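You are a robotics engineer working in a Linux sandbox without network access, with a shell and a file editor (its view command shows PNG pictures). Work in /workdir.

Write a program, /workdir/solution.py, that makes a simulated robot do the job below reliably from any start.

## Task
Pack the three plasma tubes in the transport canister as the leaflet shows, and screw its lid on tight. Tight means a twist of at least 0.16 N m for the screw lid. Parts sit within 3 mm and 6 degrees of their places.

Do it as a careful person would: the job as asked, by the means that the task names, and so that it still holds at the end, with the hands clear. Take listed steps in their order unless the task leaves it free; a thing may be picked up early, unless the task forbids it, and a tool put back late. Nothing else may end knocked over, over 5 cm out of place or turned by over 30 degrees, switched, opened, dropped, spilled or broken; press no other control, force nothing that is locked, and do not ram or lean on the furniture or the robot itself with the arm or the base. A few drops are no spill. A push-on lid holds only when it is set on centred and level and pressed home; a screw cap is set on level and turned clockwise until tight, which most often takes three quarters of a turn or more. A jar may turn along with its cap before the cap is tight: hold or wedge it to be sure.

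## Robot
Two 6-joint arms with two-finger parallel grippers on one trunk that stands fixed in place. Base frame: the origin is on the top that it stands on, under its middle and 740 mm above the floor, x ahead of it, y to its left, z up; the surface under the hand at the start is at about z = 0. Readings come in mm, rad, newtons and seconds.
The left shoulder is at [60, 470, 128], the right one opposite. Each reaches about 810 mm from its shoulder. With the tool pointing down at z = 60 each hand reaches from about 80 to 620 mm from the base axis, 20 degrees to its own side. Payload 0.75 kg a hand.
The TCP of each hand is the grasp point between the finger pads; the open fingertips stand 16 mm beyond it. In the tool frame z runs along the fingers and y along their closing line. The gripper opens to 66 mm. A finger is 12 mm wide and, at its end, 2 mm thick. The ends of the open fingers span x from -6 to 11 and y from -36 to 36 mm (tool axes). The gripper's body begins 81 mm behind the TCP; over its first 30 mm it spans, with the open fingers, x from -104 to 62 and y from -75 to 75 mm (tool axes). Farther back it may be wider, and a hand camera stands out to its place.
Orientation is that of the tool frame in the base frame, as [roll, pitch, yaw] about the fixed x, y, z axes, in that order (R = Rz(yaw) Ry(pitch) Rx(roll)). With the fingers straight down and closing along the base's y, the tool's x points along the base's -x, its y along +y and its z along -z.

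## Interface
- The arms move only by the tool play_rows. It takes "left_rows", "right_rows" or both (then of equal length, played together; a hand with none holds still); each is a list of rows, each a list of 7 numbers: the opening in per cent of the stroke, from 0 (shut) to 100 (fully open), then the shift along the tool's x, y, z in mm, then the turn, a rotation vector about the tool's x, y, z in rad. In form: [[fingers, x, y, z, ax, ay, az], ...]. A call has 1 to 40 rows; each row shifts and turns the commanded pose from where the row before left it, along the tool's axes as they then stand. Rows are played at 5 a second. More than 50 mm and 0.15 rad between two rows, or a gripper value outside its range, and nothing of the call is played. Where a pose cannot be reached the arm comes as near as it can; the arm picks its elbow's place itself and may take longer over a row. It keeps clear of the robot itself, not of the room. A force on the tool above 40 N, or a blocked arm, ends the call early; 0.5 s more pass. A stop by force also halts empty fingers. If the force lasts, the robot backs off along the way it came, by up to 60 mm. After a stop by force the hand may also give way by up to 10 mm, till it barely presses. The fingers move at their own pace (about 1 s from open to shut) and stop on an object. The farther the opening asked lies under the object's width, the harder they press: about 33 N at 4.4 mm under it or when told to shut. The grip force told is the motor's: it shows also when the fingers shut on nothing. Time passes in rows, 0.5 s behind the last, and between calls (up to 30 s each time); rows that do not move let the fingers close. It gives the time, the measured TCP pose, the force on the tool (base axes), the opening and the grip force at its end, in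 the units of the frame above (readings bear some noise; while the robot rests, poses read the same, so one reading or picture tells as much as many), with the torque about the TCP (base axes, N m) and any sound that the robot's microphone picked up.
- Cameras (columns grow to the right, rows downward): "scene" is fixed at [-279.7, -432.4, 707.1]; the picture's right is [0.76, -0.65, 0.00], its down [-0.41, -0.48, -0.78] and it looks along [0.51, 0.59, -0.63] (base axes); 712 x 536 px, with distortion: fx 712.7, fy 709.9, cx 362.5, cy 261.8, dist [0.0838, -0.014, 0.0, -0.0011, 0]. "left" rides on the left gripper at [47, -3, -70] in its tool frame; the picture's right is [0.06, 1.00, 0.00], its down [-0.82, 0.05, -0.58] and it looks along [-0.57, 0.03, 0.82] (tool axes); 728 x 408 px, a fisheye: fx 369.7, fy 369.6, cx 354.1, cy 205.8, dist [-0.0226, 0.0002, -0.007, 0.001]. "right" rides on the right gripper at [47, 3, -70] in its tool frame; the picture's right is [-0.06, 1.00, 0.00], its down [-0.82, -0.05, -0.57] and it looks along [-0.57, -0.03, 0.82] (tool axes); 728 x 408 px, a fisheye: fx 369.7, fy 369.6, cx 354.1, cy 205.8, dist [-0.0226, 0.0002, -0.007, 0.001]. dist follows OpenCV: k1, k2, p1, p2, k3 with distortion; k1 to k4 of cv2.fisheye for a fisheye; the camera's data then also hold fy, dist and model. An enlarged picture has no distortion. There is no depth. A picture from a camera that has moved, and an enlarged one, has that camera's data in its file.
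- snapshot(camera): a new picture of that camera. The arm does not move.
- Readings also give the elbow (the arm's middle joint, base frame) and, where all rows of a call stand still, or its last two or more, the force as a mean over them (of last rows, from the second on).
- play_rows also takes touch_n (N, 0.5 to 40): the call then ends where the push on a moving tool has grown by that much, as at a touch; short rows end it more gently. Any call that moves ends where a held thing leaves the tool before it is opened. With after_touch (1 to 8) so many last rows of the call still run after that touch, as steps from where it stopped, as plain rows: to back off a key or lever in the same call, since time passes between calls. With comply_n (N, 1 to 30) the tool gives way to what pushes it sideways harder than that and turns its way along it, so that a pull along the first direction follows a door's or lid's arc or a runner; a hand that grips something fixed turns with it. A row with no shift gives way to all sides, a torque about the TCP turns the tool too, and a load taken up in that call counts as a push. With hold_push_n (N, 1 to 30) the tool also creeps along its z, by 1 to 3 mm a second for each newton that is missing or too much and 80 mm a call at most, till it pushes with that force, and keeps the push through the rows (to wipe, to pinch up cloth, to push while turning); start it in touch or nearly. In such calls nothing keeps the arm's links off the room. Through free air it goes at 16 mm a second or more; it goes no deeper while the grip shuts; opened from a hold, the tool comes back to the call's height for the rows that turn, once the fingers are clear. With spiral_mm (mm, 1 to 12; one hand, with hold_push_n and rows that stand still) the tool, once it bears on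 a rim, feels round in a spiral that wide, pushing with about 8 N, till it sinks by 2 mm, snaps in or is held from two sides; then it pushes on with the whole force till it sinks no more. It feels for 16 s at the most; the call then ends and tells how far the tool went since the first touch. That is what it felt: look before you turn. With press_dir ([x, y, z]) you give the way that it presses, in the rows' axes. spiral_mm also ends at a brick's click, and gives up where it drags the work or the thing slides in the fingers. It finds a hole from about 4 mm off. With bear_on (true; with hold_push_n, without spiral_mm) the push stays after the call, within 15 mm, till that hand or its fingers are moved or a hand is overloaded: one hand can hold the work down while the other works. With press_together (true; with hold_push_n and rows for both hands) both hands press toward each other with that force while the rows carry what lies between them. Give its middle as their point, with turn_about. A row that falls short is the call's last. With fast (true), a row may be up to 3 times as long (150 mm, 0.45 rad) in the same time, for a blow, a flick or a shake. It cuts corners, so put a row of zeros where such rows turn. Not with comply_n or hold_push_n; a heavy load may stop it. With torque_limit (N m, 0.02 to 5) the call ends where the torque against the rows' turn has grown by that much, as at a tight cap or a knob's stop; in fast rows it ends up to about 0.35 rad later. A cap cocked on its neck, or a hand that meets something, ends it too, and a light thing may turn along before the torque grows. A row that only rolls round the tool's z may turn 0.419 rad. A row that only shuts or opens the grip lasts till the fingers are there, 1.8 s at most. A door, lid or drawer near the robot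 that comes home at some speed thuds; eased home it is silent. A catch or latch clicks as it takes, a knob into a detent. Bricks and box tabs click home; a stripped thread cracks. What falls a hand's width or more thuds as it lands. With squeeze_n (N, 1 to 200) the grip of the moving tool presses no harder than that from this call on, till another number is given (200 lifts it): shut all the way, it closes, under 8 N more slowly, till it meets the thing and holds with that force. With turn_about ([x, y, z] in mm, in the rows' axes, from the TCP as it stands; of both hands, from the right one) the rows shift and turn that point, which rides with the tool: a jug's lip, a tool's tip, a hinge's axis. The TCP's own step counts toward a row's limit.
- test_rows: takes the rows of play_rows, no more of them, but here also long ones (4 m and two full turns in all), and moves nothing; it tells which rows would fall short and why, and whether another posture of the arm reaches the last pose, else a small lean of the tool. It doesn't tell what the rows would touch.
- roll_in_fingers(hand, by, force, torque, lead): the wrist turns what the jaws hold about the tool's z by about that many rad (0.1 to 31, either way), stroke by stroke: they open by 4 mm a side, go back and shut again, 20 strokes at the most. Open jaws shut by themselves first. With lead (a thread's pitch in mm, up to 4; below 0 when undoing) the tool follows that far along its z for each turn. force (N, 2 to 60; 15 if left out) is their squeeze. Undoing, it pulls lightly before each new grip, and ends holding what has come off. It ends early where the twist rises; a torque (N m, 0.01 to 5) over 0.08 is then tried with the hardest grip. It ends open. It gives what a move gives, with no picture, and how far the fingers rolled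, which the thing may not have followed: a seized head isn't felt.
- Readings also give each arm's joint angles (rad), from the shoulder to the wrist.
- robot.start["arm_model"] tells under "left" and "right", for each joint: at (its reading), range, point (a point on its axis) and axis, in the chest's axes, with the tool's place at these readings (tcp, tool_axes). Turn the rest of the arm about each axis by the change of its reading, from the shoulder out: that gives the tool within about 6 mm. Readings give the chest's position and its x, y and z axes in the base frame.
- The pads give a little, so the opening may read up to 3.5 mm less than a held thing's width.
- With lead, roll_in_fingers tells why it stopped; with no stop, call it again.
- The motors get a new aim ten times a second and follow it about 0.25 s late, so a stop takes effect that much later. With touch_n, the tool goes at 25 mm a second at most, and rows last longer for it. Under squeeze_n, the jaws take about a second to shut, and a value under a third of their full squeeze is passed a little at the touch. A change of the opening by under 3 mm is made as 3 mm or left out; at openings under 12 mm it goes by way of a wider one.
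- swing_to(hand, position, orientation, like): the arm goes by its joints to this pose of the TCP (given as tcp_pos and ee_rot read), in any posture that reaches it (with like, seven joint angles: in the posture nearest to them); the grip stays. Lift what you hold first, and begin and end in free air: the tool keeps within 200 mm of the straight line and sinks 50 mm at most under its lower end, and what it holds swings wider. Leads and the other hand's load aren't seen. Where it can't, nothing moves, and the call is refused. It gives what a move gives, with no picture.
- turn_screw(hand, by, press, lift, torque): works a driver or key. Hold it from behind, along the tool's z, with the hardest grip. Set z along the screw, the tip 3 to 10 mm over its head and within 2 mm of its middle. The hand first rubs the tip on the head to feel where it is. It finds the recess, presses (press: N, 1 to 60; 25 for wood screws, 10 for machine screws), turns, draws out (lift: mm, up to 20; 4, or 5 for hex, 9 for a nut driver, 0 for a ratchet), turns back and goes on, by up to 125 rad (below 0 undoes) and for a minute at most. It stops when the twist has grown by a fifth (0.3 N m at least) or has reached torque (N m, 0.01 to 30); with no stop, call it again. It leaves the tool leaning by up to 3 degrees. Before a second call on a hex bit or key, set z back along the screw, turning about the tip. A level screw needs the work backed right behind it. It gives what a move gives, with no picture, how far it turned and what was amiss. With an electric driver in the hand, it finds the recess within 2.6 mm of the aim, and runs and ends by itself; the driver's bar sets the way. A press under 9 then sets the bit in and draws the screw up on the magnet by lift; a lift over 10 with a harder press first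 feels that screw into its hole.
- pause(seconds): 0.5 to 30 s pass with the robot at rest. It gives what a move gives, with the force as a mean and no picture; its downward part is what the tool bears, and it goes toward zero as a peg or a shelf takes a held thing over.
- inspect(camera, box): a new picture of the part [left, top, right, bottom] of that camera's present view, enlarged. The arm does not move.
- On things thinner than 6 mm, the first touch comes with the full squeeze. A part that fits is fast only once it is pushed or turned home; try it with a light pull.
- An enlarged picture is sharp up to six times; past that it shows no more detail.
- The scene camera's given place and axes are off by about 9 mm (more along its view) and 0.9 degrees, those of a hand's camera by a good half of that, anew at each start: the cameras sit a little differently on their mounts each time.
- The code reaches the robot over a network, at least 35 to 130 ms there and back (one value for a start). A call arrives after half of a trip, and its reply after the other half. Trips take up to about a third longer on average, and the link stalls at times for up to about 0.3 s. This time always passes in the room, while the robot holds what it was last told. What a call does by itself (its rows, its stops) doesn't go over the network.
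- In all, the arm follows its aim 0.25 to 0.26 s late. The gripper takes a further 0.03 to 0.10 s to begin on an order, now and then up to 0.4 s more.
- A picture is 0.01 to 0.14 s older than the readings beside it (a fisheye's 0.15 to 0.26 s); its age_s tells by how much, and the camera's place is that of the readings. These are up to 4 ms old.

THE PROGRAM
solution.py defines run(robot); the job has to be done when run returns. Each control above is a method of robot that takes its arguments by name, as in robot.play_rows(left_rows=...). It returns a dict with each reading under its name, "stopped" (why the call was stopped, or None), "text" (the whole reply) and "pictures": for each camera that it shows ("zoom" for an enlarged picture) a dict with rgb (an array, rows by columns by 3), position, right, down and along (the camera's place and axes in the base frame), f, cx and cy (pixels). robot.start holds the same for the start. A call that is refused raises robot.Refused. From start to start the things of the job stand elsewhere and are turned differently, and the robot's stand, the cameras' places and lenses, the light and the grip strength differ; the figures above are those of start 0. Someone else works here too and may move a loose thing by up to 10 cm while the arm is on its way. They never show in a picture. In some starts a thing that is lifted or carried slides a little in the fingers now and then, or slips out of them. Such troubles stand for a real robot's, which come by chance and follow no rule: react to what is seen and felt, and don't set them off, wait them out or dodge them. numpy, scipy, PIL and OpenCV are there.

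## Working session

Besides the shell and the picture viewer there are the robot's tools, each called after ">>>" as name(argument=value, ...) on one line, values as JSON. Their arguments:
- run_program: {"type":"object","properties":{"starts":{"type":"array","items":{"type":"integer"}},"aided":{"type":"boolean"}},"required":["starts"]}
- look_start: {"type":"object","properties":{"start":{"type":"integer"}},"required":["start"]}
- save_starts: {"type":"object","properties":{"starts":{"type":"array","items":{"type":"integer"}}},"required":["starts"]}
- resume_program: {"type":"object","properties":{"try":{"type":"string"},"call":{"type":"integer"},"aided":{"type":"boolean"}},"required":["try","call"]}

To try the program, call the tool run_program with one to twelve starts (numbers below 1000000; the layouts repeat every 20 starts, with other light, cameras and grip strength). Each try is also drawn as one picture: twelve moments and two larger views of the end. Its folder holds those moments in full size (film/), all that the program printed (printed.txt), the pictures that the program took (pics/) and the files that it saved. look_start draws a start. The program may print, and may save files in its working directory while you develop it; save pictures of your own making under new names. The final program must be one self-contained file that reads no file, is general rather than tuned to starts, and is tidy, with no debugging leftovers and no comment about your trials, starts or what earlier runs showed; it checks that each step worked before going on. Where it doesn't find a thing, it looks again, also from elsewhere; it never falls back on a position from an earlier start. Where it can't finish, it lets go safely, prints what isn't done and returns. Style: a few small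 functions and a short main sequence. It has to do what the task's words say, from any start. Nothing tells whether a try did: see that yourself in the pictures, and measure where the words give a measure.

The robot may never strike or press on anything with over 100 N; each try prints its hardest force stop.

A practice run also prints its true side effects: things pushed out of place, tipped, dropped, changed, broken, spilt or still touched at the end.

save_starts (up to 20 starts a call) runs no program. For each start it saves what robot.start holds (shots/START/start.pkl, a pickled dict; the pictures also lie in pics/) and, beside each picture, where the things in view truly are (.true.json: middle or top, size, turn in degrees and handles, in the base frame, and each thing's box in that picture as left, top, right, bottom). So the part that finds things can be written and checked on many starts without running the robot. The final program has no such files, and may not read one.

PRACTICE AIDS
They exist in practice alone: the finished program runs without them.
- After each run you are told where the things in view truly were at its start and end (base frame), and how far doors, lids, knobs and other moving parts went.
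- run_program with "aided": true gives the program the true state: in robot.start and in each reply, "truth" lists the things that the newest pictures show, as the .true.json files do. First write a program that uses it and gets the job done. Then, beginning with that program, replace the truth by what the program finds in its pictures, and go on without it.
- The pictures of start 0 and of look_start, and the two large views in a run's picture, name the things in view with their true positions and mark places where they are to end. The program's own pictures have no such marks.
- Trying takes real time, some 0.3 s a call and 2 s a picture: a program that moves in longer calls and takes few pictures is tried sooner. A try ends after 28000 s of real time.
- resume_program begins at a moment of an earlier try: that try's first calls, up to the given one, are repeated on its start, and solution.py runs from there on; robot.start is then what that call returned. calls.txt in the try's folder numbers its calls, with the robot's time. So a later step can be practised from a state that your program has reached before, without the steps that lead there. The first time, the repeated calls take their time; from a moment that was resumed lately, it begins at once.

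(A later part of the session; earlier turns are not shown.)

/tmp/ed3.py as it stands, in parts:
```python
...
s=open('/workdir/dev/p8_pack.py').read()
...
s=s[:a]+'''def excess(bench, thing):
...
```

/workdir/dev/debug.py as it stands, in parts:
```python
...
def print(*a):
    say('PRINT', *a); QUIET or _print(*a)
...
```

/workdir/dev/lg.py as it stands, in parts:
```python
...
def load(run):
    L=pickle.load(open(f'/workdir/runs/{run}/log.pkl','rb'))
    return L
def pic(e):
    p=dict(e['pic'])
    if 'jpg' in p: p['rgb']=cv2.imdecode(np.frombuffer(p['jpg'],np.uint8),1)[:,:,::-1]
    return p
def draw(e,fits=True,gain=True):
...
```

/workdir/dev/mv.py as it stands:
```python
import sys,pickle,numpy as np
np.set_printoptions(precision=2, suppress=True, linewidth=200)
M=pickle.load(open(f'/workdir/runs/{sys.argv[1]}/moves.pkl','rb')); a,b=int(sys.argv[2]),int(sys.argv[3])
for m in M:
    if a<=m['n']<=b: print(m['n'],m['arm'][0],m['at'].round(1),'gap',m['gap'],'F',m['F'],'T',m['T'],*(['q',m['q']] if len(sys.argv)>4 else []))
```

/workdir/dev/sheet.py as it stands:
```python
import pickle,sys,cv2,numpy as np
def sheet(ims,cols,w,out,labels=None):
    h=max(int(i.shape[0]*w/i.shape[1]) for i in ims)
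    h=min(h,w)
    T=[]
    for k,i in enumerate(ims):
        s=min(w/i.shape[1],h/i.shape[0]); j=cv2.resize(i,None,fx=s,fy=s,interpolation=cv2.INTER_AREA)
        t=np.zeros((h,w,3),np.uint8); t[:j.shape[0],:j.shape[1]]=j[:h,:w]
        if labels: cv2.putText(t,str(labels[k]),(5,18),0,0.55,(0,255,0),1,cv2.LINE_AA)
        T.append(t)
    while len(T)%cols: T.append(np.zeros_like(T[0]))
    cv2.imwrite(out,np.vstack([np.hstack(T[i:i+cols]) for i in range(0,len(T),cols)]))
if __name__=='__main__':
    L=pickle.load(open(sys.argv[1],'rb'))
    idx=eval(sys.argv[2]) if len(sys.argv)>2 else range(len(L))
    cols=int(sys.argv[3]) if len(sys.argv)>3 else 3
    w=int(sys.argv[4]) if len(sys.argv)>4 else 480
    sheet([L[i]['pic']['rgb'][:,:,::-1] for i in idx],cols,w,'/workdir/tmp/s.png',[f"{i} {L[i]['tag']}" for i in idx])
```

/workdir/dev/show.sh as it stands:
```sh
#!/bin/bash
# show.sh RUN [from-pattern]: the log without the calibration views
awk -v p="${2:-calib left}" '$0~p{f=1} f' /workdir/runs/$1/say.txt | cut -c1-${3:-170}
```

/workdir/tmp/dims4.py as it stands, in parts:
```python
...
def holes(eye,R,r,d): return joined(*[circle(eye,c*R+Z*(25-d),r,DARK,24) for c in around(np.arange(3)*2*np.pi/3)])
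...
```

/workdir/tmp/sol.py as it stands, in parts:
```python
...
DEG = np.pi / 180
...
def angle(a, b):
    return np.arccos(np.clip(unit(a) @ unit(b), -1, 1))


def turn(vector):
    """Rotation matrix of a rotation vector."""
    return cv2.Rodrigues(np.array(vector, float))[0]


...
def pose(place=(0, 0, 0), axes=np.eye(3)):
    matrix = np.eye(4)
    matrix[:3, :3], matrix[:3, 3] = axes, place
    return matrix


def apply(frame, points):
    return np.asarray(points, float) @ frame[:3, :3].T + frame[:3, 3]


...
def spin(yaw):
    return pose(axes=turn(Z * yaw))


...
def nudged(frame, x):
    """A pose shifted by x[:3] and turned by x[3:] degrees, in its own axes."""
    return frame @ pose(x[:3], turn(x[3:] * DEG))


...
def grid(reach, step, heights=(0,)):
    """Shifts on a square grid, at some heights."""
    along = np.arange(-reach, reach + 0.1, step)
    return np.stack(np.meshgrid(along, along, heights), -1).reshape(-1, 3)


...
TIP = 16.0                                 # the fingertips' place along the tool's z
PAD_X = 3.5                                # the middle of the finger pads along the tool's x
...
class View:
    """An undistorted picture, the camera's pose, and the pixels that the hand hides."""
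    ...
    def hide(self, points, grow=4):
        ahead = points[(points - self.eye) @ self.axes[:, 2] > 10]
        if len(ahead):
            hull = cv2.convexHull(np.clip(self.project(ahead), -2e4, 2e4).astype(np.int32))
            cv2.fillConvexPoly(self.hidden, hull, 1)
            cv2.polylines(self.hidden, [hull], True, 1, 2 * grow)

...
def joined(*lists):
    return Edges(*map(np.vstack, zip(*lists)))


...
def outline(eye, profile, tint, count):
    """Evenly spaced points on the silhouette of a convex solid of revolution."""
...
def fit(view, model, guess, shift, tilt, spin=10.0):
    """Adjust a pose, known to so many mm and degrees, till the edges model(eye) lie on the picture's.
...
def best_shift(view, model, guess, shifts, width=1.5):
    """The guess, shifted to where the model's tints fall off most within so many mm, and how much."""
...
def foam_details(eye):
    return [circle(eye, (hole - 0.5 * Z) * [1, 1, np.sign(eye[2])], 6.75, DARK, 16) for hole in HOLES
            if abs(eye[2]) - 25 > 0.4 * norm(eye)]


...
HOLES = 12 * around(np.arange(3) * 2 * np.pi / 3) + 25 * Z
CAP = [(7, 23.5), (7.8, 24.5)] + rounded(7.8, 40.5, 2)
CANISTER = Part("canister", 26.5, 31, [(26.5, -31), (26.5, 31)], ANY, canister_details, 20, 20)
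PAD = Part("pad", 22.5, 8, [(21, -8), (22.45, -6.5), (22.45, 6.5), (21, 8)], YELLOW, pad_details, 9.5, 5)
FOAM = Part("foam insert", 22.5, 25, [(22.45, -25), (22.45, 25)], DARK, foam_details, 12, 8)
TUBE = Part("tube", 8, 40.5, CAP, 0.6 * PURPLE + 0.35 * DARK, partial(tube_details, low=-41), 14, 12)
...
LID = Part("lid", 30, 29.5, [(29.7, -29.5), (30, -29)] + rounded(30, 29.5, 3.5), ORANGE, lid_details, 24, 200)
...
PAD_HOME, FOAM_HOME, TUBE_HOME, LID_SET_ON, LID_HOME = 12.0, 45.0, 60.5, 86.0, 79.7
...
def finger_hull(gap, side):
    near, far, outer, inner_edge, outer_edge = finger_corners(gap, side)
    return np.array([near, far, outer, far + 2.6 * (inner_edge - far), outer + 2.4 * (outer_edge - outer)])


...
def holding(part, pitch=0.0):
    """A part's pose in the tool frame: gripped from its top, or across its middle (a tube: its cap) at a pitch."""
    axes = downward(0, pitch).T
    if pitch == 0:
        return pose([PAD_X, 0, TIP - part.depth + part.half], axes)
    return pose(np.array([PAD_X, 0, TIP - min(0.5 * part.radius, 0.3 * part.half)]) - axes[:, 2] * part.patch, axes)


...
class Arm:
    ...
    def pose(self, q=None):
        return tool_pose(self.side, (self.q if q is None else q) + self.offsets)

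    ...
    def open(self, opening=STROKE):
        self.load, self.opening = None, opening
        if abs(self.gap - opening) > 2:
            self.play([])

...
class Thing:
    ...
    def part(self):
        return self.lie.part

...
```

```bash
cd /workdir; for s in 21 31; do echo == $s; dev/show.sh 043_start$s 'DROP' 150 | awk '/STEP set_lid_on/{exit} {print}' | grep -v 'see canister' | head -70; done
```

```text
== 21
[206 p53 t408] DROP at [124.28 120.92  68.19]
[207 p53 t410] TEXT ['heard: thud']
[209 p53 t414] PRINT the tube has left the fingers; looking in the canister
[217 p57 t434]   excess tube 15.15 T[165.0, -9.0, 61.0] t0 y-98.0
[226 p57 t462] PRINT the tube stood 15 mm too high; trying again
[230 p59 t469]   excess tube 15.45 T[165.0, -9.0, 61.0] t0 y-98.0
[238 p59 t488] PRINT the tube stood 15 mm too high; trying again
[254 p67 t524]   excess tube None T[165.0, -9.0, 61.0] t0 y-98.0
[254 p67 t524] PRINT the tube is not in the canister; trying again
[259 p69 t538]   see tube [92.3 62.9 47.3] ax[0.01 0.07 1.  ] 0.18 1.00  T[135.0, 80.0, 7.0] t89 y7.0
[261 p70 t542]   see tube [306.3 171.8  58.8] ax[-0.04 -0.06  1.  ] 0.51 1.00  T[135.0, 80.0, 7.0] t89 y7.0
[263 p71 t546]   see tube [129.7  77.4   2.9] ax[ 0.09 -0.99  0.11] 0.83 1.00  T[135.0, 80.0, 7.0] t89 y7.0
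[267 p72 t558]   see tube [128.3  79.2   5.5] ax[ 0.11 -0.99  0.08] 0.85 1.00  T[135.0, 80.0, 7.0] t89 y7.0
[271 p72 t566]   gripped left tube gap 14.70 cost 5.79 bend 1 off [ 1.61 -1.53 -1.52] q [ 1.44  0.38  1.78 -0.13  0.9   0.05]
[276 p73 t578]   load [35.4 -0.1 10.3] ax[-1.   -0.   -0.05] 0.74 0.67 gap 14.70
[283 p73 t591]   stood
[288 p74 t605]   see tube [134.1  78.4   5.9] ax[0.7  0.71 0.03] 0.94 1.00  T[141.0, 81.0, 7.0] t89 y136.0
[293 p74 t614]   gripped left tube gap 14.70 cost 2.89 bend 1 off [1.5  0.06 0.2 ] q [ 1.06  0.24  2.11  0.68  0.77 -1.8 ]
[298 p75 t630]   load [-25.   -0.2  26.5] ax[ 0.87  0.01 -0.5 ] 0.83 0.72 gap 14.60
[300 p77 t630]   holes -8.00
[300 p77 t630] PRINT the foam insert has turned; trying again
[302 p78 t634]   load [-25.   -0.2  26.5] ax[ 0.87  0.01 -0.5 ] 0.92 0.72 gap 14.60
[304 p80 t634]   holes -48.00
[304 p80 t634] PRINT the foam insert has turned; trying again
[306 p81 t638]   load [-25.   -0.2  26.4] ax[ 0.87  0.01 -0.5 ] 0.91 0.73 gap 14.60
[308 p83 t638]   holes -16.00
[308 p83 t638] PRINT the foam insert has turned; trying again
[313 p84 t658]   load [-24.3  -0.2  25.7] ax[ 0.86  0.   -0.51] 0.72 0.71 gap 14.60
[315 p86 t658]   holes -32.00
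[315 p86 t658] PRINT the foam insert has turned; trying again
[317 p87 t662]   load [-25.   -0.1  26.6] ax[ 0.87  0.   -0.5 ] 0.81 0.72 gap 14.60
[319 p89 t662]   holes -28.00
[325 p89 t674]   hover [-0.4   0.08  4.87]
[326 p89 t676]   lowered [0.22 1.08 0.39] [0.9, -1.6, 4.7]
[337 p91 t700]   excess tube -1.84 T[154.0, -27.0, 61.0] t0 y40.0
== 31
[191 p50 t412] DROP at [ 68.33 111.41  70.06]
[194 p50 t418] PRINT the tube has left the fingers; looking in the canister
[212 p58 t468]   excess tube None T[47.0, 107.0, 7.0] t89 y101.0
[212 p58 t468] PRINT the tube is not in the canister; trying again
[217 p60 t482]   see tube [-13.4 127.6  38.9] ax[-0.03 -0.02  1.  ] 0.29 1.00  T[47.0, 107.0, 7.0] t89 y101.0
[219 p61 t485]   see tube [ 48.9 107.8   6.7] ax[-0.98 -0.21  0.02] 0.98 1.00  T[47.0, 107.0, 7.0] t89 y101.0
[224 p62 t502]   see tube [ 47. 107.   5.] ax[-0.98 -0.21  0.06] 0.89 1.00  T[47.0, 107.0, 7.0] t89 y101.0
[229 p62 t516]   gripped left tube gap 15.00 cost 7.61 bend 1 off [ 0.96  4.63 -1.85] q [ 1.38  0.28  2.1   0.78  0.89 -2.09]
[234 p63 t525]   load [30.1  0.4 -4. ] ax[-0.86 -0.01  0.51] 0.58 0.88 gap 14.60
[241 p63 t538]   stood
[246 p64 t547]   see tube [ 70.  119.4   4.8] ax[-0.87 -0.48  0.07] 0.90 1.00  T[70.0, 119.0, 7.0] t89 y119.0
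[251 p64 t558]   gripped left tube gap 14.60 cost 5.19 bend 1 off [-0.53  1.4  -0.  ] q [ 1.32  0.22  2.2   0.89  0.75 -1.98]
[256 p65 t566]   load [32.   0.2 -5.4] ax[-0.86 -0.    0.51] 0.68 0.84 gap 14.60
[263 p65 t580]   stood
[268 p66 t588]   see tube [ 71.5 119.3   7. ] ax[-0.87 -0.49  0.04] 0.88 1.00  T[70.0, 118.0, 7.0] t89 y120.0
[272 p66 t597]   gripped left tube gap 14.60 cost 5.02 bend 1 off [0.64 0.86 0.3 ] q [ 1.33  0.21  2.19  0.85  0.75 -1.92]
[277 p67 t606]   load [31.5  0.4 -4. ] ax[-0.88 -0.01  0.48] 0.60 0.99 gap 14.60
[284 p67 t619]   stood
[289 p68 t628]   see tube [ 71.8 118.2   6.1] ax[-0.87 -0.49  0.05] 0.86 1.00  T[71.0, 118.0, 7.0] t89 y120.0
[296 p68 t641]   gripped left tube gap 14.60 cost 5.15 bend 1 off [0.18 0.05 0.61] q [ 1.33  0.22  2.19  0.86  0.75 -1.93]
[301 p69 t650]   load [32.5  0.1 -5. ] ax[-0.87  0.    0.49] 0.71 0.91 gap 14.60
[308 p69 t664]   stood
[308 p69 t664] PRINT the tube does not stay upright; trying again
[313 p70 t673]   see tube [ 72.4 120.7   6.2] ax[-0.86 -0.5   0.05] 0.88 1.00  T[72.0, 120.0, 7.0] t89 y121.0
[318 p70 t683]   gripped left tube gap 14.60 cost 5.72 bend 1 off [ 0.25  1.08 -0.2 ] q [ 1.32  0.21  2.2   0.88  0.74 -1.94]
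[323 p71 t694]   load [31.5 -0.2 -4.7] ax[-0.87  0.01  0.5 ] 0.72 0.90 gap 14.60
[330 p71 t708]   stood
[336 p72 t724]   see tube [ 73.9 116.7   7.1] ax[-0.87  0.5   0.02] 0.77 1.00  T[72.0, 116.0, 7.0] t89 y61.0
[341 p72 t733]   gripped left tube gap 14.60 cost 3.11 bend 1 off [0.3  1.11 0.05] q [ 2.18  0.37  2.3  -1.23  1.09  2.62]
[346 p73 t746]   load [-12.3   0.   39.5] ax[ 0.5   0.   -0.87] 0.55 0.76 gap 14.60
[348 p75 t746]   holes 14.00
[353 p75 t755]   hover [ 0.43 -0.01 37.68]
[358 p75 t764]   lowered [-1.08  0.14 -1.52] [0.9, -1.9, 5.5]
[364 p77 t776]   excess tube -1.07 T[124.0, 41.0, 61.0] t0 y-165.0
[364 p77 t776] STEP tube pack
[367 p78 t785]   see tube [ 49.8 220.8  51. ] ax[-0.  0.  1.] 0.94 1.00  T[50.0, 220.0, 51.0] t0 y-90.0
[372 p78 t794]   gripped left tube gap 14.60 cost 0.30 bend 1 off [-0.22  1.17 -1.08] q [ 1.64 -0.24  2.31  0.01  1.06 -1.51]
[377 p79 t803]   load [ 3.7  0.7 41.9] ax[ 0.01 -0.02 -1.  ] 0.71 0.70 gap 14.60
[379 p81 t803]   holes 20.00
[387 p81 t817]   hover [-0.06  0.51 36.65]
[392 p81 t826]   lowered [ 0.59 -0.28 -0.69] [-0.5, -0.8, 3.0]
[398 p83 t835]   excess tube -2.09 T[103.0, 45.0, 61.0] t0 y-74.0
[398 p83 t835] STEP tube pack
[401 p84 t841]   see tube [ 88.8 222.6  48.3] ax[ 0.   -0.03  1.  ] 0.86 1.00  T[90.0, 221.0, 51.0] t0 y-90.0
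[406 p84 t851]   gripped left tube gap 14.60 cost 0.18 bend 1 off [-0.46 -1.18 -1.38] q [ 1.47 -0.22  2.29  0.02  1.04 -0.11]
[411 p85 t861]   load [ 5.1  0.3 39.2] ax[ 0.01 -0.01 -1.  ] 0.81 0.70 gap 14.60
[413 p87 t861]   holes 18.00
[416 p87 t868]   hover [-0.19 -0.12 34.52]
[420 p87 t875]   lowered [-0.55 -0.12 -1.46] [0.3, 0.5, 3.4]
[426 p89 t888]   excess tube -0.88 T[108.0, 25.0, 61.0] t0 y-74.0
```

```bash
cd /workdir; for s in 27 29 32; do echo == $s; dev/show.sh 043_start$s 'DROP' 150 | awk '/STEP set_lid_on/{exit} {print}' | grep -v 'see canister' | head -24; done; for s in 23 35; do echo == $s; dev/show.sh 043_start$s 'DROP' 150 | awk '/STEP/{exit} {print}' | grep -v 'see canister' | head -30; done
```

```text
== 27
[200 p47 t403] DROP at [288.    64.26  68.16]
[201 p47 t406] TEXT ['heard: thud']
[203 p47 t410] PRINT the tube has left the fingers; looking in the canister
[219 p55 t449]   excess tube None T[151.0, -35.0, 61.0] t0 y-94.0
[219 p55 t449] PRINT the tube is not in the canister; trying again
[224 p57 t466]   see tube [113.8 -24.1 110.5] ax[-0.05 -0.07  1.  ] 0.35 1.00  T[151.0, -35.0, 61.0] t0 y-94.0
[229 p59 t481]   see tube [230.7 -22.9  47.3] ax[-0.01 -0.09  1.  ] 0.16 1.00  T[275.0, 32.0, 7.0] t89 y-21.0
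[231 p60 t485]   see tube [276.  32.   7.] ax[-0.36 -0.93  0.01] 0.96 1.00  T[275.0, 32.0, 7.0] t89 y-21.0
[235 p61 t495]   see tube [275.6  31.6   7.7] ax[-0.37 -0.93  0.03] 0.93 1.00  T[275.0, 32.0, 7.0] t89 y-21.0
[241 p61 t507]   gripped right tube gap 14.80 cost 11.84 bend 1 off [ 0.84 -0.76 -1.4 ] q [ 1.2   0.42  1.8  -0.12  0.4   0.07]
[248 p62 t526]   load [-18.9   0.1  27.2] ax[ 0.79 -0.01 -0.61] 0.78 0.72 gap 14.80
[250 p64 t526]   holes 42.00
[253 p64 t534]   hover [-0.34 -0.49 19.48]
[256 p64 t540]   lowered [ 0.13 -0.25 -1.54] [-0.7, 1.4, 4.3]
[268 p68 t572]   excess tube 9.98 T[150.0, -32.0, 61.0] t0 y-99.0
[276 p68 t599] PRINT the tube stood 10 mm too high; trying again
[284 p72 t618]   excess tube 10.52 T[150.0, -32.0, 61.0] t0 y-99.0
[292 p72 t645] PRINT the tube stood 11 mm too high; trying again
[300 p76 t663]   excess tube 14.66 T[150.0, -32.0, 61.0] t0 y-99.0
[309 p76 t692] PRINT the tube stood 15 mm too high; trying again
[325 p84 t733]   excess tube 14.91 T[150.0, -32.0, 61.0] t0 y-99.0
[335 p84 t767] PRINT the tube stood 15 mm too high; trying again
[343 p88 t785]   excess tube 10.84 T[150.0, -32.0, 61.0] t0 y-99.0
[351 p88 t813] PRINT the tube stood 11 mm too high; trying again
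== 29
[185 p50 t371] DROP at [138.75  35.06  64.49]
[188 p50 t377] PRINT the tube has left the fingers; looking in the canister
[200 p56 t405]   excess tube 16.04 T[205.0, -30.0, 61.0] t0 y-88.0
[208 p56 t425] PRINT the tube stood 16 mm too high; trying again
[212 p58 t432]   excess tube 10.49 T[205.0, -30.0, 61.0] t0 y-88.0
[219 p58 t451] PRINT the tube stood 10 mm too high; trying again
[235 p66 t493]   excess tube None T[205.0, -30.0, 61.0] t0 y-88.0
[235 p66 t493] PRINT the tube is not in the canister; trying again
[240 p68 t507]   see tube [ 79.  104.   46.8] ax[ 0.04 -0.03  1.  ] 0.25 1.00  T[55.0, 168.0, 51.0] t0 y-104.0
[242 p69 t511]   see tube [300.9 193.   57.1] ax[-0.11 -0.11  0.99] 0.58 1.00  T[136.0, 52.0, 7.0] t89 y-7.0
[244 p70 t514]   see tube [142.   52.2   2.4] ax[0.08 1.   0.05] 0.91 0.96  T[136.0, 52.0, 7.0] t89 y-7.0
[244 p70 t514] PRINT no hand gets at the tube; trying again
[244 p70 t514] PRINT no hand gets at the tube; trying again
[244 p70 t514] PRINT no hand gets at the tube; trying again
[244 p70 t514] PRINT no hand gets at the tube; trying again
[244 p70 t514] PRINT Stopped: no hand gets at the tube. Not done: put tube 2 in; put tube 3 in; set the lid on; screw the lid further; screw the lid d
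[244 p70 t514] STEP clear_hands
[245 p70 t532] END real 581.24
== 32
[223 p57 t470] DROP at [124.46  23.28  62.8 ]
[226 p57 t475] PRINT the tube has left the fingers; looking in the canister
[234 p61 t491]   excess tube 16.39 T[198.0, -27.0, 61.0] t0 y-78.0
[243 p61 t520] PRINT the tube stood 16 mm too high; trying again
[247 p63 t526]   excess tube 9.40 T[198.0, -27.0, 61.0] t0 y-78.0
[254 p63 t546] PRINT the tube stood 9 mm too high; trying again
[270 p71 t588]   excess tube None T[198.0, -27.0, 61.0] t0 y-78.0
[270 p71 t588] PRINT the tube is not in the canister; trying again
[275 p73 t604]   see tube [21.9 78.9 49.1] ax[0.06 0.05 1.  ] 0.44 1.00  T[89.0, 37.0, 7.0] t89 y66.0
[277 p74 t607]   see tube [93.5 36.5  6.1] ax[-0.92  0.4   0.01] 0.96 1.00  T[89.0, 37.0, 7.0] t89 y66.0
[277 p74 t607] PRINT no hand gets at the tube; trying again
[277 p74 t607] PRINT no hand gets at the tube; trying again
[277 p74 t607] PRINT no hand gets at the tube; trying again
[277 p74 t607] PRINT no hand gets at the tube; trying again
[277 p74 t607] PRINT Stopped: no hand gets at the tube. Not done: put tube 2 in; put tube 3 in; set the lid on; screw the lid further; screw the lid d
[277 p74 t607] STEP clear_hands
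[278 p74 t626] END real 667.21
== 23
[149 p40 t320] DROP at [185.63  95.7   68.96]
[152 p40 t326] PRINT the tube has left the fingers; looking in the canister
[168 p48 t376]   excess tube None T[204.0, 84.0, 7.0] t89 y57.0
[168 p48 t376] PRINT the tube is not in the canister; trying again
[173 p50 t390]   see tube [168.9  88.7  48.5] ax[-0.07 -0.15  0.99] 0.31 1.00  T[204.0, 84.0, 7.0] t89 y57.0
[175 p51 t394]   see tube [361.3 189.2  56.7] ax[-0.15 -0.06  0.99] 0.53 1.00  T[204.0, 84.0, 7.0] t89 y57.0
[177 p52 t397]   see tube [203.8  83.2   4.6] ax[ 0.84 -0.54  0.11] 0.87 0.88  T[204.0, 84.0, 7.0] t89 y57.0
[181 p53 t412]   see tube [206.5  81.5   5.9] ax[ 0.84 -0.54  0.04] 0.94 1.00  T[204.0, 84.0, 7.0] t89 y57.0
[184 p53 t418]   gripped left tube gap 14.80 cost 7.26 bend 1 off [-1.38 -0.69 -0.43] q [ 1.06  0.72  1.26  0.23  1.6  -2.76]
[189 p54 t437]   load [-23.8  -0.1  28.8] ax[ 0.87  0.   -0.49] 0.83 0.74 gap 14.80
[191 p56 t437]   holes -2.00
[194 p56 t444]   hover [0.42 0.34 4.35]
[195 p56 t446]   lowered [-0.08 -0.06 -1.76] [0.1, 0.3, 2.4]
[204 p58 t466]   excess tube -1.10 T[127.0, -15.0, 61.0] t0 y-14.0
== 35
[184 p48 t378] DROP at [240.01  32.4   69.12]
[187 p48 t383] PRINT the tube has left the fingers; looking in the canister
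[195 p52 t400]   excess tube 15.66 T[153.0, -29.0, 61.0] t0 y-93.0
[204 p52 t429] PRINT the tube stood 16 mm too high; trying again
[220 p60 t467]   excess tube None T[153.0, -29.0, 61.0] t0 y-93.0
[220 p60 t467] PRINT the tube is not in the canister; trying again
[225 p62 t482]   see tube [128.4  16.2  38.5] ax[-0.01  0.07  1.  ] 0.51 1.00  T[153.0, -29.0, 61.0] t0 y-93.0
[227 p63 t485]   see tube [324.7 113.1  57.3] ax[-0.08  0.04  1.  ] 0.59 1.00  T[208.0, 162.0, 51.0] t0 y-92.0
[229 p64 t489]   see tube [212.1  11.1   5.3] ax[-0.8  -0.6   0.02] 0.85 0.84  T[215.0, 6.0, 7.0] t89 y-54.0
[233 p65 t504]   see tube [212.6  11.8   6.3] ax[-0.81 -0.59  0.07] 0.84 1.00  T[215.0, 6.0, 7.0] t89 y-54.0
[237 p65 t512]   gripped left tube gap 14.60 cost 7.20 bend 1 off [-1.91 -1.15 -0.94] q [ 1.31  0.52  1.55  0.06  0.89 -1.25]
[242 p66 t522]   load [34.8  0.1 10.5] ax[-1.    0.   -0.01] 0.77 0.69 gap 14.60
[249 p66 t535]   stood
[254 p67 t548]   see tube [186.4  71.1   6.9] ax[-0.96  0.26  0.03] 0.95 1.00  T[191.0, 67.0, 7.0] t89 y-106.0
[259 p67 t558]   gripped left tube gap 14.60 cost 3.74 bend 1 off [ 1.15 -1.    0.44] q [ 1.57  0.29  2.02 -0.64  0.77  1.72]
[264 p68 t570]   load [-24.9   0.1  27.1] ax[ 0.87  0.   -0.5 ] 0.78 0.72 gap 14.60
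[266 p70 t570]   holes 12.00
[271 p70 t581]   hover [ 0.07 -0.08  4.75]
[272 p70 t583]   lowered [-0.52  0.19  0.15] [0.9, -0.7, 4.0]
[280 p72 t598]   excess tube -1.93 T[132.0, -21.0, 61.0] t0 y-43.0
```

```bash
cd /workdir; cat > tmp/h21.py <<'EOF'
import sys; sys.path[:0]=['/workdir/dev','/workdir/tmp']
from sol import *
import lg
from sheet import sheet
np.set_printoptions(precision=2, suppress=True)
ims=[];lab=[]
for run,idx in ('043_start21',(76,77,80,83,86,89)),('043_start27',(62,63,64)):
    L=lg.load(run)
    for i in idx:
        e=L[i]; e['fits']=e['fits'][-1:]; ims.append(lg.draw(e)); 
        T={t['name']:t for t in e['truth']}; c=T['transport canister']['centre']
        tb=[np.degrees(np.arctan2(t['centre'][1]-c[1],t['centre'][0]-c[0])).round() for t in e['truth'] if t['name']=='plasma tube' and t['centre'][2]<65 and t['centre'][2]>55]
        lab.append(f"{run[-2:]} {i} foam y{T.get('foam insert',{}).get('yaw')} tubes{tb}")
sheet(ims,3,426,'/workdir/tmp/s.png',lab)
EOF
python3 tmp/h21.py; grep -A22 -E '^\[293 ' runs/043_start21/say.txt | cut -c1-150;  grep -B22 -A3 -E '^\[256 ' runs/043_start27/say.txt | tail -12 | cut -c1-150; grep holes runs/043_start27/say.txt; python3 dev/mv.py 043_start27 248 262 q
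```

```text
[293 p74 t614]   gripped left tube gap 14.70 cost 2.89 bend 1 off [1.5  0.06 0.2 ] q [ 1.06  0.24  2.11  0.68  0.77 -1.8 ]
[298 p75 t630]   load [-25.   -0.2  26.5] ax[ 0.87  0.01 -0.5 ] 0.83 0.72 gap 14.60
[299 p76 t630]   see canister [158.  -21.5  33.2] ax[0.01 0.02 1.  ] 0.83 0.63  T[165.0, -21.0, 31.0] t0 y-102.0
[300 p77 t630]   holes -8.00
[300 p77 t630] PRINT the foam insert has turned; trying again
[302 p78 t634]   load [-25.   -0.2  26.5] ax[ 0.87  0.01 -0.5 ] 0.92 0.72 gap 14.60
[303 p79 t634]   see canister [157.1 -23.7  30.3] ax[-0.    0.01  1.  ] 0.82 0.66  T[165.0, -21.0, 31.0] t0 y-102.0
[304 p80 t634]   holes -48.00
[304 p80 t634] PRINT the foam insert has turned; trying again
[306 p81 t638]   load [-25.   -0.2  26.4] ax[ 0.87  0.01 -0.5 ] 0.91 0.73 gap 14.60
[307 p82 t638]   see canister [157.8 -22.7  30.7] ax[0.01 0.01 1.  ] 0.80 0.57  T[165.0, -21.0, 31.0] t0 y-102.0
[308 p83 t638]   holes -16.00
[308 p83 t638] PRINT the foam insert has turned; trying again
[313 p84 t658]   load [-24.3  -0.2  25.7] ax[ 0.86  0.   -0.51] 0.72 0.71 gap 14.60
[314 p85 t658]   see canister [157.7 -25.7  30.6] ax[-0.  0.  1.] 0.93 0.67  T[165.0, -21.0, 31.0] t0 y-102.0
[315 p86 t658]   holes -32.00
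[315 p86 t658] PRINT the foam insert has turned; trying again
[317 p87 t662]   load [-25.   -0.1  26.6] ax[ 0.87  0.   -0.5 ] 0.81 0.72 gap 14.60
[318 p88 t662]   see canister [157.4 -26.   29.6] ax[-0.  0.  1.] 0.89 0.67  T[165.0, -21.0, 31.0] t0 y-102.0
[319 p89 t662]   holes -28.00
[325 p89 t674]   hover [-0.4   0.08  4.87]
[326 p89 t676]   lowered [0.22 1.08 0.39] [0.9, -1.6, 4.7]
[336 p90 t700]   see canister [156.9 -24.1  30.7] ax[-0.01  0.    1.  ] 0.83 0.61  T[165.0, -21.0, 31.0] t0 y-102.0
[229 p59 t481]   see tube [230.7 -22.9  47.3] ax[-0.01 -0.09  1.  ] 0.16 1.00  T[275.0, 32.0, 7.0] t89 y-21.0
[231 p60 t485]   see tube [276.  32.   7.] ax[-0.36 -0.93  0.01] 0.96 1.00  T[275.0, 32.0, 7.0] t89 y-21.0
[235 p61 t495]   see tube [275.6  31.6   7.7] ax[-0.37 -0.93  0.03] 0.93 1.00  T[275.0, 32.0, 7.0] t89 y-21.0
[241 p61 t507]   gripped right tube gap 14.80 cost 11.84 bend 1 off [ 0.84 -0.76 -1.4 ] q [ 1.2   0.42  1.8  -0.12  0.4   0.07]
[248 p62 t526]   load [-18.9   0.1  27.2] ax[ 0.79 -0.01 -0.61] 0.78 0.72 gap 14.80
[249 p63 t526]   see canister [142.2 -41.1  32.3] ax[-0.   -0.01  1.  ] 0.87 0.66  T[142.0, -42.0, 31.0] t0 y-107.0
[250 p64 t526]   holes 42.00
[253 p64 t534]   hover [-0.34 -0.49 19.48]
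[256 p64 t540]   lowered [ 0.13 -0.25 -1.54] [-0.7, 1.4, 4.3]
[262 p65 t559]   see canister [142.5 -40.   29.9] ax[-0.    0.01  1.  ] 0.87 0.64  T[142.0, -41.0, 31.0] t0 y-107.0
[267 p67 t572]   see canister [142.1 -40.3  31.9] ax[-0.   -0.01  1.  ] 0.84 0.65  T[142.0, -41.0, 31.0] t0 y-107.0
[268 p68 t572]   excess tube 9.98 T[150.0, -32.0, 61.0] t0 y-99.0
[157 p40 t318]   holes 46.00
[173 p44 t348]   holes 42.00
[250 p64 t526]   holes 42.00
251 r [122.  -45.6 201.5] gap 14.8 F [0.9, -10.0, -1.9] T [-0.13, -0.21, -0.24] q [ 1.75 -0.08  2.03 -1.04  0.82 -1.6 ]
252 r [123.3 -45.6 153.9] gap 14.8 F [-1.7, 0.5, 4.3] T [-0.09, -0.11, -0.27] q [ 1.74 -0.01  2.12 -1.17  0.75 -1.41]
253 r [123.5 -45.  146.6] gap 14.8 F [-1.6, 1.5, 5.5] T [-0.12, -0.08, -0.29] q [ 1.74  0.    2.13 -1.2   0.74 -1.37]
254 r [123.6 -44.  142.1] gap 14.8 F [-1.8, 1.2, 7.3] T [-0.04, -0.12, -0.22] q [ 1.74  0.01  2.14 -1.24  0.73 -1.33]
255 r [123.7 -42.5 135.7] gap 14.8 F [-2.8, 0.8, 6.9] T [0.03, -0.15, -0.2] q [ 1.74  0.03  2.15 -1.26  0.71 -1.31]
256 r [123.9 -44.7 125.6] gap 14.8 F [-0.7, 1.4, 4.3] T [-0.11, -0.13, -0.26] q [ 1.74  0.05  2.16 -1.27  0.71 -1.27]
257 r [124.1 -44.4 125.9] gap 29.5 F [-0.7, 1.8, 1.3] T [-0.03, 0.04, 0.0] q [ 1.74  0.05  2.16 -1.28  0.71 -1.27]
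258 r [104.4 -62.6 143. ] gap 29.5 F [-0.6, 12.5, -3.7] T [0.06, 0.16, 0.27] q [ 1.81 -0.03  2.18 -1.2   0.78 -1.32]
260 r [ 190.7 -379.9  240.6] gap 29.5 F [0.8, 1.8, -5.4] T [0.11, -0.27, 0.03] q [ 0.62 -0.67  2.12 -0.03  1.67  0.62]
261 l [112.5  16.  149.7] gap 65.9 F [-0.5, 10.1, -1.3] T [0.34, 0.13, 0.09] q [ 1.48  0.17  1.65 -0.08  1.05  0.32]
```

View /workdir/tmp/s.png

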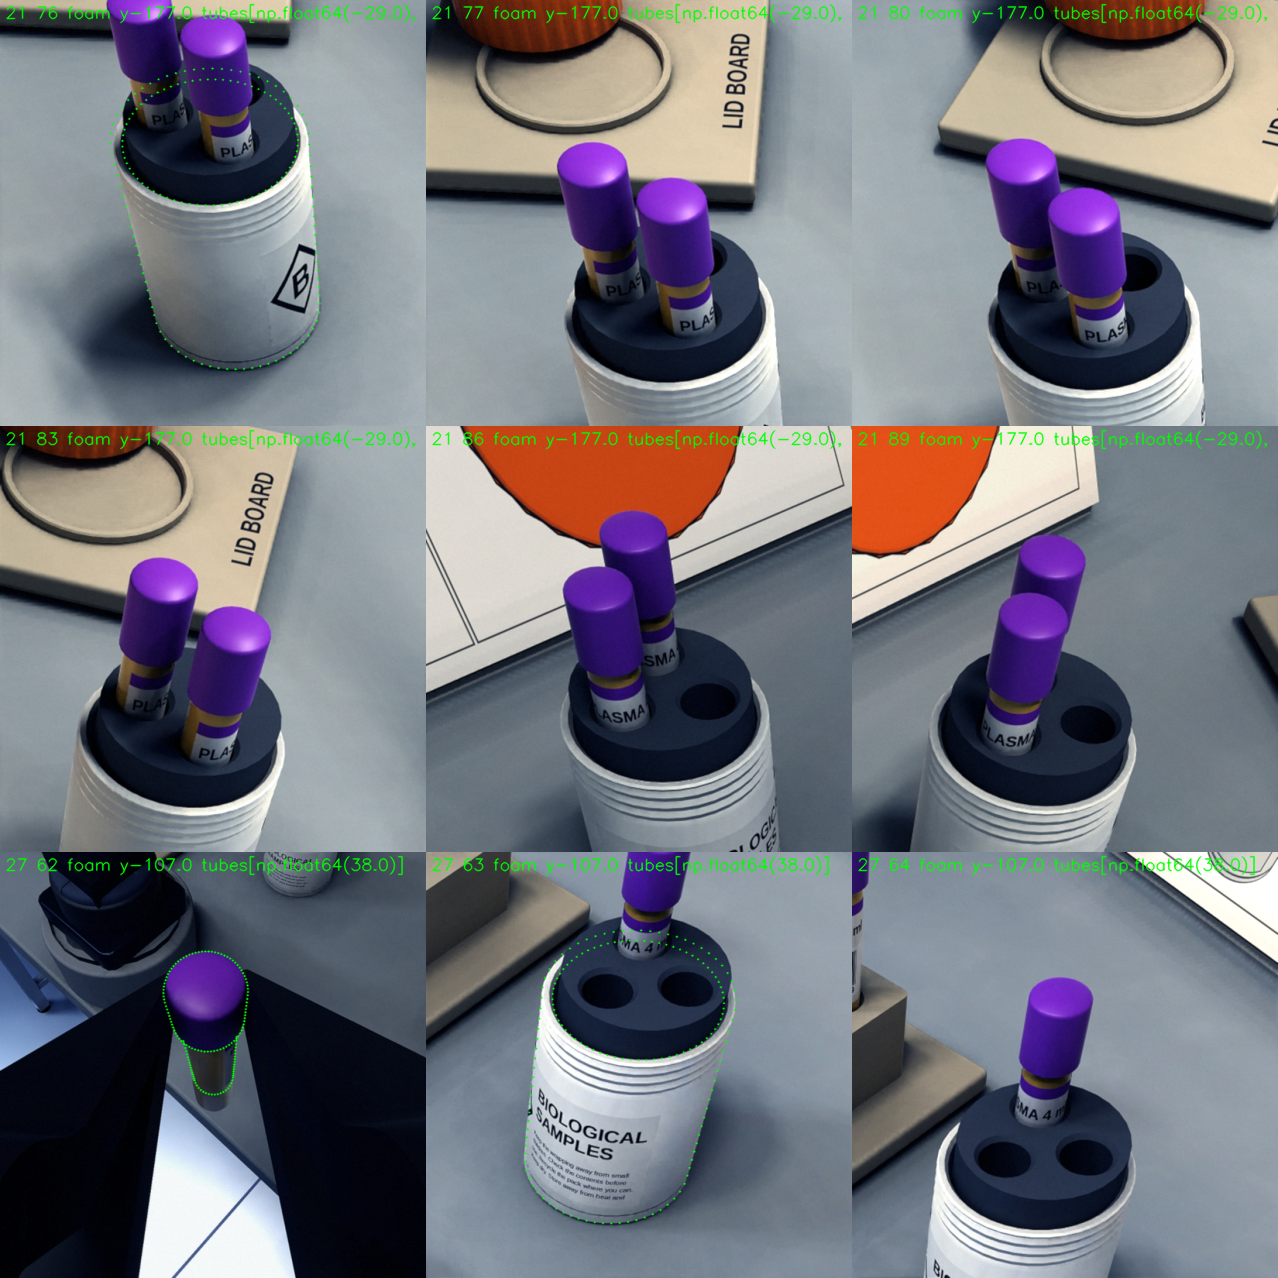

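```bash
cd /workdir; cat > tmp/holes.py <<'EOF'
import sys,re,glob,os,pickle; sys.path[:0]=['/workdir/dev','/workdir/tmp']
from sol import *
import lg
np.set_printoptions(precision=2, suppress=True)
# collect see_holes views
out=[]
for r in sorted(glob.glob('/workdir/runs/038_*')+glob.glob('/workdir/runs/04[013]_*')):
    run=os.path.basename(r); lines=open(r+'/say.txt').read().split('\n'); L=None; can=None; filled=0; step=''
    for l in lines:
        m=re.match(r'\[\d+ p(\d+) .*see canister \[(.*?)\]',l)
        if m: can=np.array(m[2].split(),float)
        if 'STEP tube' in l: filled = filled+1 if step=='tube' else 0; step='tube'
        m=re.match(r'\[\d+ p(\d+) .*holes (\S+)',l)
        if m:
            L=L or lg.load(run); e=L[int(m[1])]; T={t['name']:t for t in e['truth']}
            if 'foam insert' not in T or T['foam insert']['centre'][2]>47: continue
            out.append(dict(run=run,i=int(m[1]),pic=e['pic'],cam=e['tool']@e['mount'],tool=e['tool'],gap=e['gap'],can=can,filled=filled,old=float(m[2]),true=T['foam insert']['yaw']))
pickle.dump(out,open('tmp/holes.pkl','wb')); print(len(out))
err=np.array([((o['old']-o['true']-30+30)%60-30) for o in out]); f=np.array([o['filled'] for o in out])
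for k in range(3): print(k,(f==k).sum(),np.percentile(np.abs(err[f==k]),[50,90,97,100]))
print([(o['run'],o['i'],o['filled'],e) for o,e in zip(out,err) if abs(e)>7])
EOF
python3 tmp/holes.py
```

```text
180
0 80 [2. 5. 6. 7.]
1 35 [3.   6.6  7.98 8.  ]
2 65 [ 2.    6.   11.64 21.  ]
[('038_start87', 50, 1, np.float64(-8.0)), ('038_start90', 53, 1, np.float64(-8.0)), ('041_start19', 59, 2, np.float64(-8.0)), ('043_start21', 77, 2, np.float64(19.0)), ('043_start21', 80, 2, np.float64(-21.0)), ('043_start21', 83, 2, np.float64(11.0))]
```

```bash
cd /workdir; cat > tmp/holes2.py <<'EOF'
import sys,pickle,time; sys.path[:0]=['/workdir/dev','/workdir/tmp']
from sol import *
import lg
np.set_printoptions(precision=2, suppress=True)
D=pickle.load(open('tmp/holes.pkl','rb'))
UP=(TUBE_HOME-FOAM_HOME-FOAM.half)*Z
def top_edges(eye,filled):
    caps=[outline(eye-at,CAP,TUBE.tint,30) for at in HOLES[:filled]+UP]
    caps=[cap._replace(points=cap.points+at) for cap,at in zip(caps,HOLES+UP)]
    return joined(*caps,*foam_details(eye)[filled:])
res=[]
for o in D:
    view=View(lg.pic(o),o['cam'])
    for side in (1,-1): view.hide(apply(o['tool'],finger_hull(o['gap'],side)))
    foam=pose([*o['can'][:2],o['can'][2]+14],turn(Z*o['old']*DEG))
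    model=partial(top_edges,filled=o['filled']); row=[o['old']]
    t=time.time()
    for sh,w in (grid(0,1),1.5),(grid(1.5,0.75),0.8),(grid(2,0.5),0.8):
        sc=[(best_shift(view,model,foam@spin(a*DEG),sh,w)[1],a) for a in range(-30,31,2)]
        row.append(o['old']+max(sc)[1])
    f=fit(view,model,foam@spin(max(sc)[1]*DEG),1.5,1,5); row.append(np.degrees(np.arctan2(f.pose[1,0],f.pose[0,0])))
    res.append([(x-o['true'])%60-30 for x in row])
res=np.array(res); f=np.array([o['filled'] for o in D]); print(time.time()-t)
for k in range(3):
    print(k, 'mean',res[f==k].mean(0)); print(np.percentile(np.abs(res[f==k]),[50,90,100],axis=0))
print([(o['run'],o['i'],o['filled'],r) for o,r in zip(D,res) if abs(r[2])>6])
EOF
python3 tmp/holes2.py
```

```text
0.12726044654846191
0 mean [-1.    0.38  0.23  0.2   0.16]
[[2.   1.   1.   1.   0.54]
 [5.   2.1  1.   2.   1.13]
 [7.   4.   2.   2.   1.39]]
1 mean [ 0.06  1.14 -0.57 -0.57 -0.09]
[[3.   2.   1.   1.   0.48]
 [6.6  4.   3.   2.6  1.12]
 [8.   5.   4.   4.   1.49]]
2 mean [ 0.11  0.78  0.26  0.29 -0.21]
[[ 2.    2.    2.    1.    1.27]
 [ 6.    5.6   4.    4.    2.31]
 [21.   19.    6.    6.    3.31]]
[]
```

```bash
cd /workdir; cat > tmp/holes3.py <<'EOF'
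exec(open('tmp/holes2.py').read().split('res=[]')[0])
res=[];sh=[]
for o in D:
    view=View(lg.pic(o),o['cam'])
    for side in (1,-1): view.hide(apply(o['tool'],finger_hull(o['gap'],side)))
    foam=pose([*o['can'][:2],o['can'][2]+14],turn(Z*(o['old']+2)*DEG))
    model=partial(top_edges,filled=o['filled'])
    R=range(-180,180,5) if o['filled'] else range(-60,60,5)
    sc=[best_shift(view,model,foam@spin(a*DEG),grid(2,1),1.0) for a in R]
    g=max(sc,key=lambda s:s[1])[0]
    f=fit(view,model,g,1.5,1,5); a=np.degrees(np.arctan2(f.pose[1,0],f.pose[0,0]))
    res.append([(a-o['true'])%60-30,(a-o['old']+180)%360-180]); sh.append(f.share)
res=np.array(res); f=np.array([o['filled'] for o in D]); sh=np.array(sh)
for k in range(3):
    print(k,np.percentile(np.abs(res[f==k]),[50,90,100],axis=0).T, np.percentile(sh[f==k],[0,5,50]))
EOF
python3 tmp/holes3.py
cat > tmp/loads.py <<'EOF'
import sys,re,glob,os,pickle; sys.path[:0]=['/workdir/dev','/workdir/tmp']
from sol import *
import lg
out=[]
for r in sorted(glob.glob('/workdir/runs/038_*')+glob.glob('/workdir/runs/04[0123]_*')):
    run=os.path.basename(r); lines=open(r+'/say.txt').read().split('\n'); L=None; part=None; first=False
    for l in lines:
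        m=re.match(r'.*gripped \w+ (\w+)',l)
        if m: part=m[1]; first=True
        m=re.match(r'\[\d+ p(\d+) .* load \[(.*?)\] ax\[(.*?)\] (\S+)',l)
        if m and first:
            first=False
            L=L or lg.load(run); e=L[int(m[1])]
            centre=apply(inv(e['tool']),e['args'][0])
            P={'pad':PAD,'foam':FOAM,'tube':TUBE,'lid':LID,'canister':CANISTER}[part]
            held=min((holding(P,p*DEG) for p in (0,15,-15,30,-30,45,-45,60,-60,90,-90,120,-120,135,-135,150,-150)),key=lambda h:norm(h[:3,3]-centre)*5+angle(h[:3,2],np.array(m[3].split(),float)))
            T=[t for t in e['truth'] if part in t['name'] and 'board' not in t['name'] and 'leaflet' not in t['name']]
            T.sort(key=lambda t:norm(t['centre']-e['args'][0]))
            out.append(dict(run=run,i=int(m[1]),pic=e['pic'],cam=e['tool']@e['mount'],tool=e['tool'],gap=e['gap'],part=part,held=held,old=np.array(m[2].split(),float),oldax=np.array(m[3].split(),float),share=float(m[4]),true=T[0] if T else None))
pickle.dump(out,open('tmp/loads.pkl','wb'))
np.set_printoptions(precision=2, suppress=True)
for p in 'pad','foam','tube','lid','canister':
    O=[o for o in out if o['part']==p]; s=np.array([o['share'] for o in O])
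    print(p,len(O),np.percentile(s,[0,3,10,50]), 'slid z',np.percentile([o['old'][2]-o['held'][2,3] for o in O],[0,50,90,100]))
EOF
python3 tmp/loads.py
```

```text
0 [[0.52 1.11 1.36]
 [2.23 4.78 7.34]] [0.95 0.98 1.  ]
1 [[0.4  1.17 1.5 ]
 [3.03 6.13 7.67]] [0.7  0.79 0.87]
2 [[  1.26   2.57   5.48]
 [  2.85 121.04 124.09]] [0.49 0.57 0.74]
pad 56 [0.69 0.7  0.71 0.75] slid z [-2.2  -0.7   1.05  4.2 ]
foam 60 [0.54 0.57 0.62 0.91] slid z [-3.4  -0.6   0.75  9.6 ]
tube 110 [0.46 0.58 0.66 0.74] slid z [-3.7  -1.7  -0.09 11.9 ]
lid 40 [0.4  0.43 0.55 0.85] slid z [-2.8  -0.4   3.06  6.45]
canister 18 [0.53 0.56 0.6  0.72] slid z [-3.7  -1.05  0.45 10.9 ]
```

```bash
cd /workdir; cat > tmp/loads2.py <<'EOF'
import sys,pickle,time; sys.path[:0]=['/workdir/dev','/workdir/tmp']
from sol import *
import lg
np.set_printoptions(precision=2, suppress=True, linewidth=200)
D=pickle.load(open('tmp/loads.pkl','rb'))
PARTS={'pad':PAD,'foam':FOAM,'tube':TUBE,'lid':LID,'canister':CANISTER}
def new_find(view, part, tool, held, gap):
    model = partial(squashed_foam, closing=held[1, :3], gap=gap) if part is FOAM else part.edges
    shifts = np.mgrid[-10:10.1:0.5, 0:1, -12:24].reshape(3, -1).T @ tool[:3, :3].T
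    pads = pose([PAD_X, 0, TIP - 6])
    swung = [tool @ nudged(pads, np.r_[0, 0, 0, 0, swing, 0]) @ inv(pads) @ held for swing in range(-36, 37, 3)]
    guesses = sorted((best_shift(view, model, guess, shifts, 0.8) for guess in swung), key=lambda guess: -guess[1])
    fits = [fit(view, model, guess, 1.5, 3, 1) for guess in [tool @ held] + [guess for guess, _ in guesses[:4]]]
    return max(fits, key=lambda found: found.share - norm((found.pose - tool @ held)[:3, 3]) / 200)
def one(o):
    view=View(lg.pic(o),o['cam'])
    for side in (1,-1): view.hide(apply(o['tool'],finger_hull(o['gap'],side)))
    r=[]
    for f in find_in_fingers,new_find:
        t=time.time(); F=f(view,PARTS[o['part']],o['tool'],o['held'],o['gap']); r.append((F.share,inv(o['tool'])@F.pose,np.degrees(angle(F.pose[:3,2],Z)),time.time()-t))
    return r
if __name__=='__main__':
    from multiprocessing import Pool
    R=Pool(2).map(one,D); pickle.dump(R,open('tmp/loads_r.pkl','wb'))
    for p in PARTS:
        I=[i for i,o in enumerate(D) if o['part']==p]
        print(p,'share',np.percentile([R[i][1][0] for i in I],[0,3,10,50]),'t',np.mean([R[i][1][3] for i in I]).round(1),'tilt err',np.percentile([abs(R[i][1][2]-D[i]['true']['tilt']) for i in I if D[i]['true']],[50,90,100]))
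    for o,(a,b) in zip(D,R):
        if norm(a[1][:3,3]-b[1][:3,3])>0.8 or b[0]<0.65 or o['true'] and abs(b[2]-o['true']['tilt'])>4:
            print(o['run'],o['i'],o['part'],'old %.2f'%a[0],a[1][:3,3],'%.0f'%a[2],'new %.2f'%b[0],b[1][:3,3],'%.0f'%b[2],'true',o['true'] and (apply(inv(o['tool']),o['true']['centre']),o['true']['tilt']))
EOF
OMP_NUM_THREADS=1 timeout 570 python3 tmp/loads2.py
```

```text
pad share [0.97 0.98 0.98 0.99] t 0.6 tilt err [0.36 0.78 4.6 ]
foam share [0.68 0.69 0.74 0.95] t 0.7 tilt err [0.47 0.9  1.52]
tube share [0.76 0.78 0.79 0.86] t 0.8 tilt err [0.4  0.91 5.71]
lid share [0.89 0.9  0.91 0.95] t 0.5 tilt err [0.37 0.64 2.45]
canister share [0.63 0.75 0.88 0.92] t 0.9 tilt err [0.22 0.38 1.13]
040_start3 47 tube old 0.87 [ 2.76 -0.42 39.79] 4 new 0.86 [ 3.79 -0.34 41.33] 1 true (array([ 1.06, -2.7 , 39.97]), 1)
041_start20 40 canister old 0.81 [ 3.87  0.21 23.28] 0 new 0.63 [ 3.07 -0.29 27.64] 1 true (array([ 2.48,  4.75, 21.27]), 0)
041_start24 32 pad old 1.00 [ 2.95  0.13 13.71] 6 new 1.00 [ 2.85  0.15 13.85] 8 true (array([ 5.36,  1.86, 12.73]), 3)
041_start3 62 lid old 0.96 [ 5.99 -0.06 13.6 ] 98 new 0.97 [ 4.29 -0.16 12.95] 92 true (array([ 3.54,  2.98, 11.69]), 94)
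043_start21 73 tube old 0.79 [35.41 -0.11 10.27] 87 new 0.79 [35.41 -0.11 10.25] 87 true (array([25.41, -3.65,  8.68]), 93)
043_start27 62 tube old 0.79 [-19.11   0.15  27.24] 7 new 0.77 [-21.72   0.04  27.89] 3 true (array([-25.5 ,   2.89,  27.73]), 2)
043_start35 80 lid old 0.47 [ 4.8   0.16 12.4 ] 30 new 0.89 [-0.94 -0.05 16.96] 14 true (array([-4.94,  1.94, 20.43]), 14)
043_start35 82 lid old 0.40 [ 0.85  0.89 13.1 ] 8 new 0.93 [ 3.41 -0.   39.47] 0 true (array([ 7.82,  2.61, 38.9 ]), 1)
```

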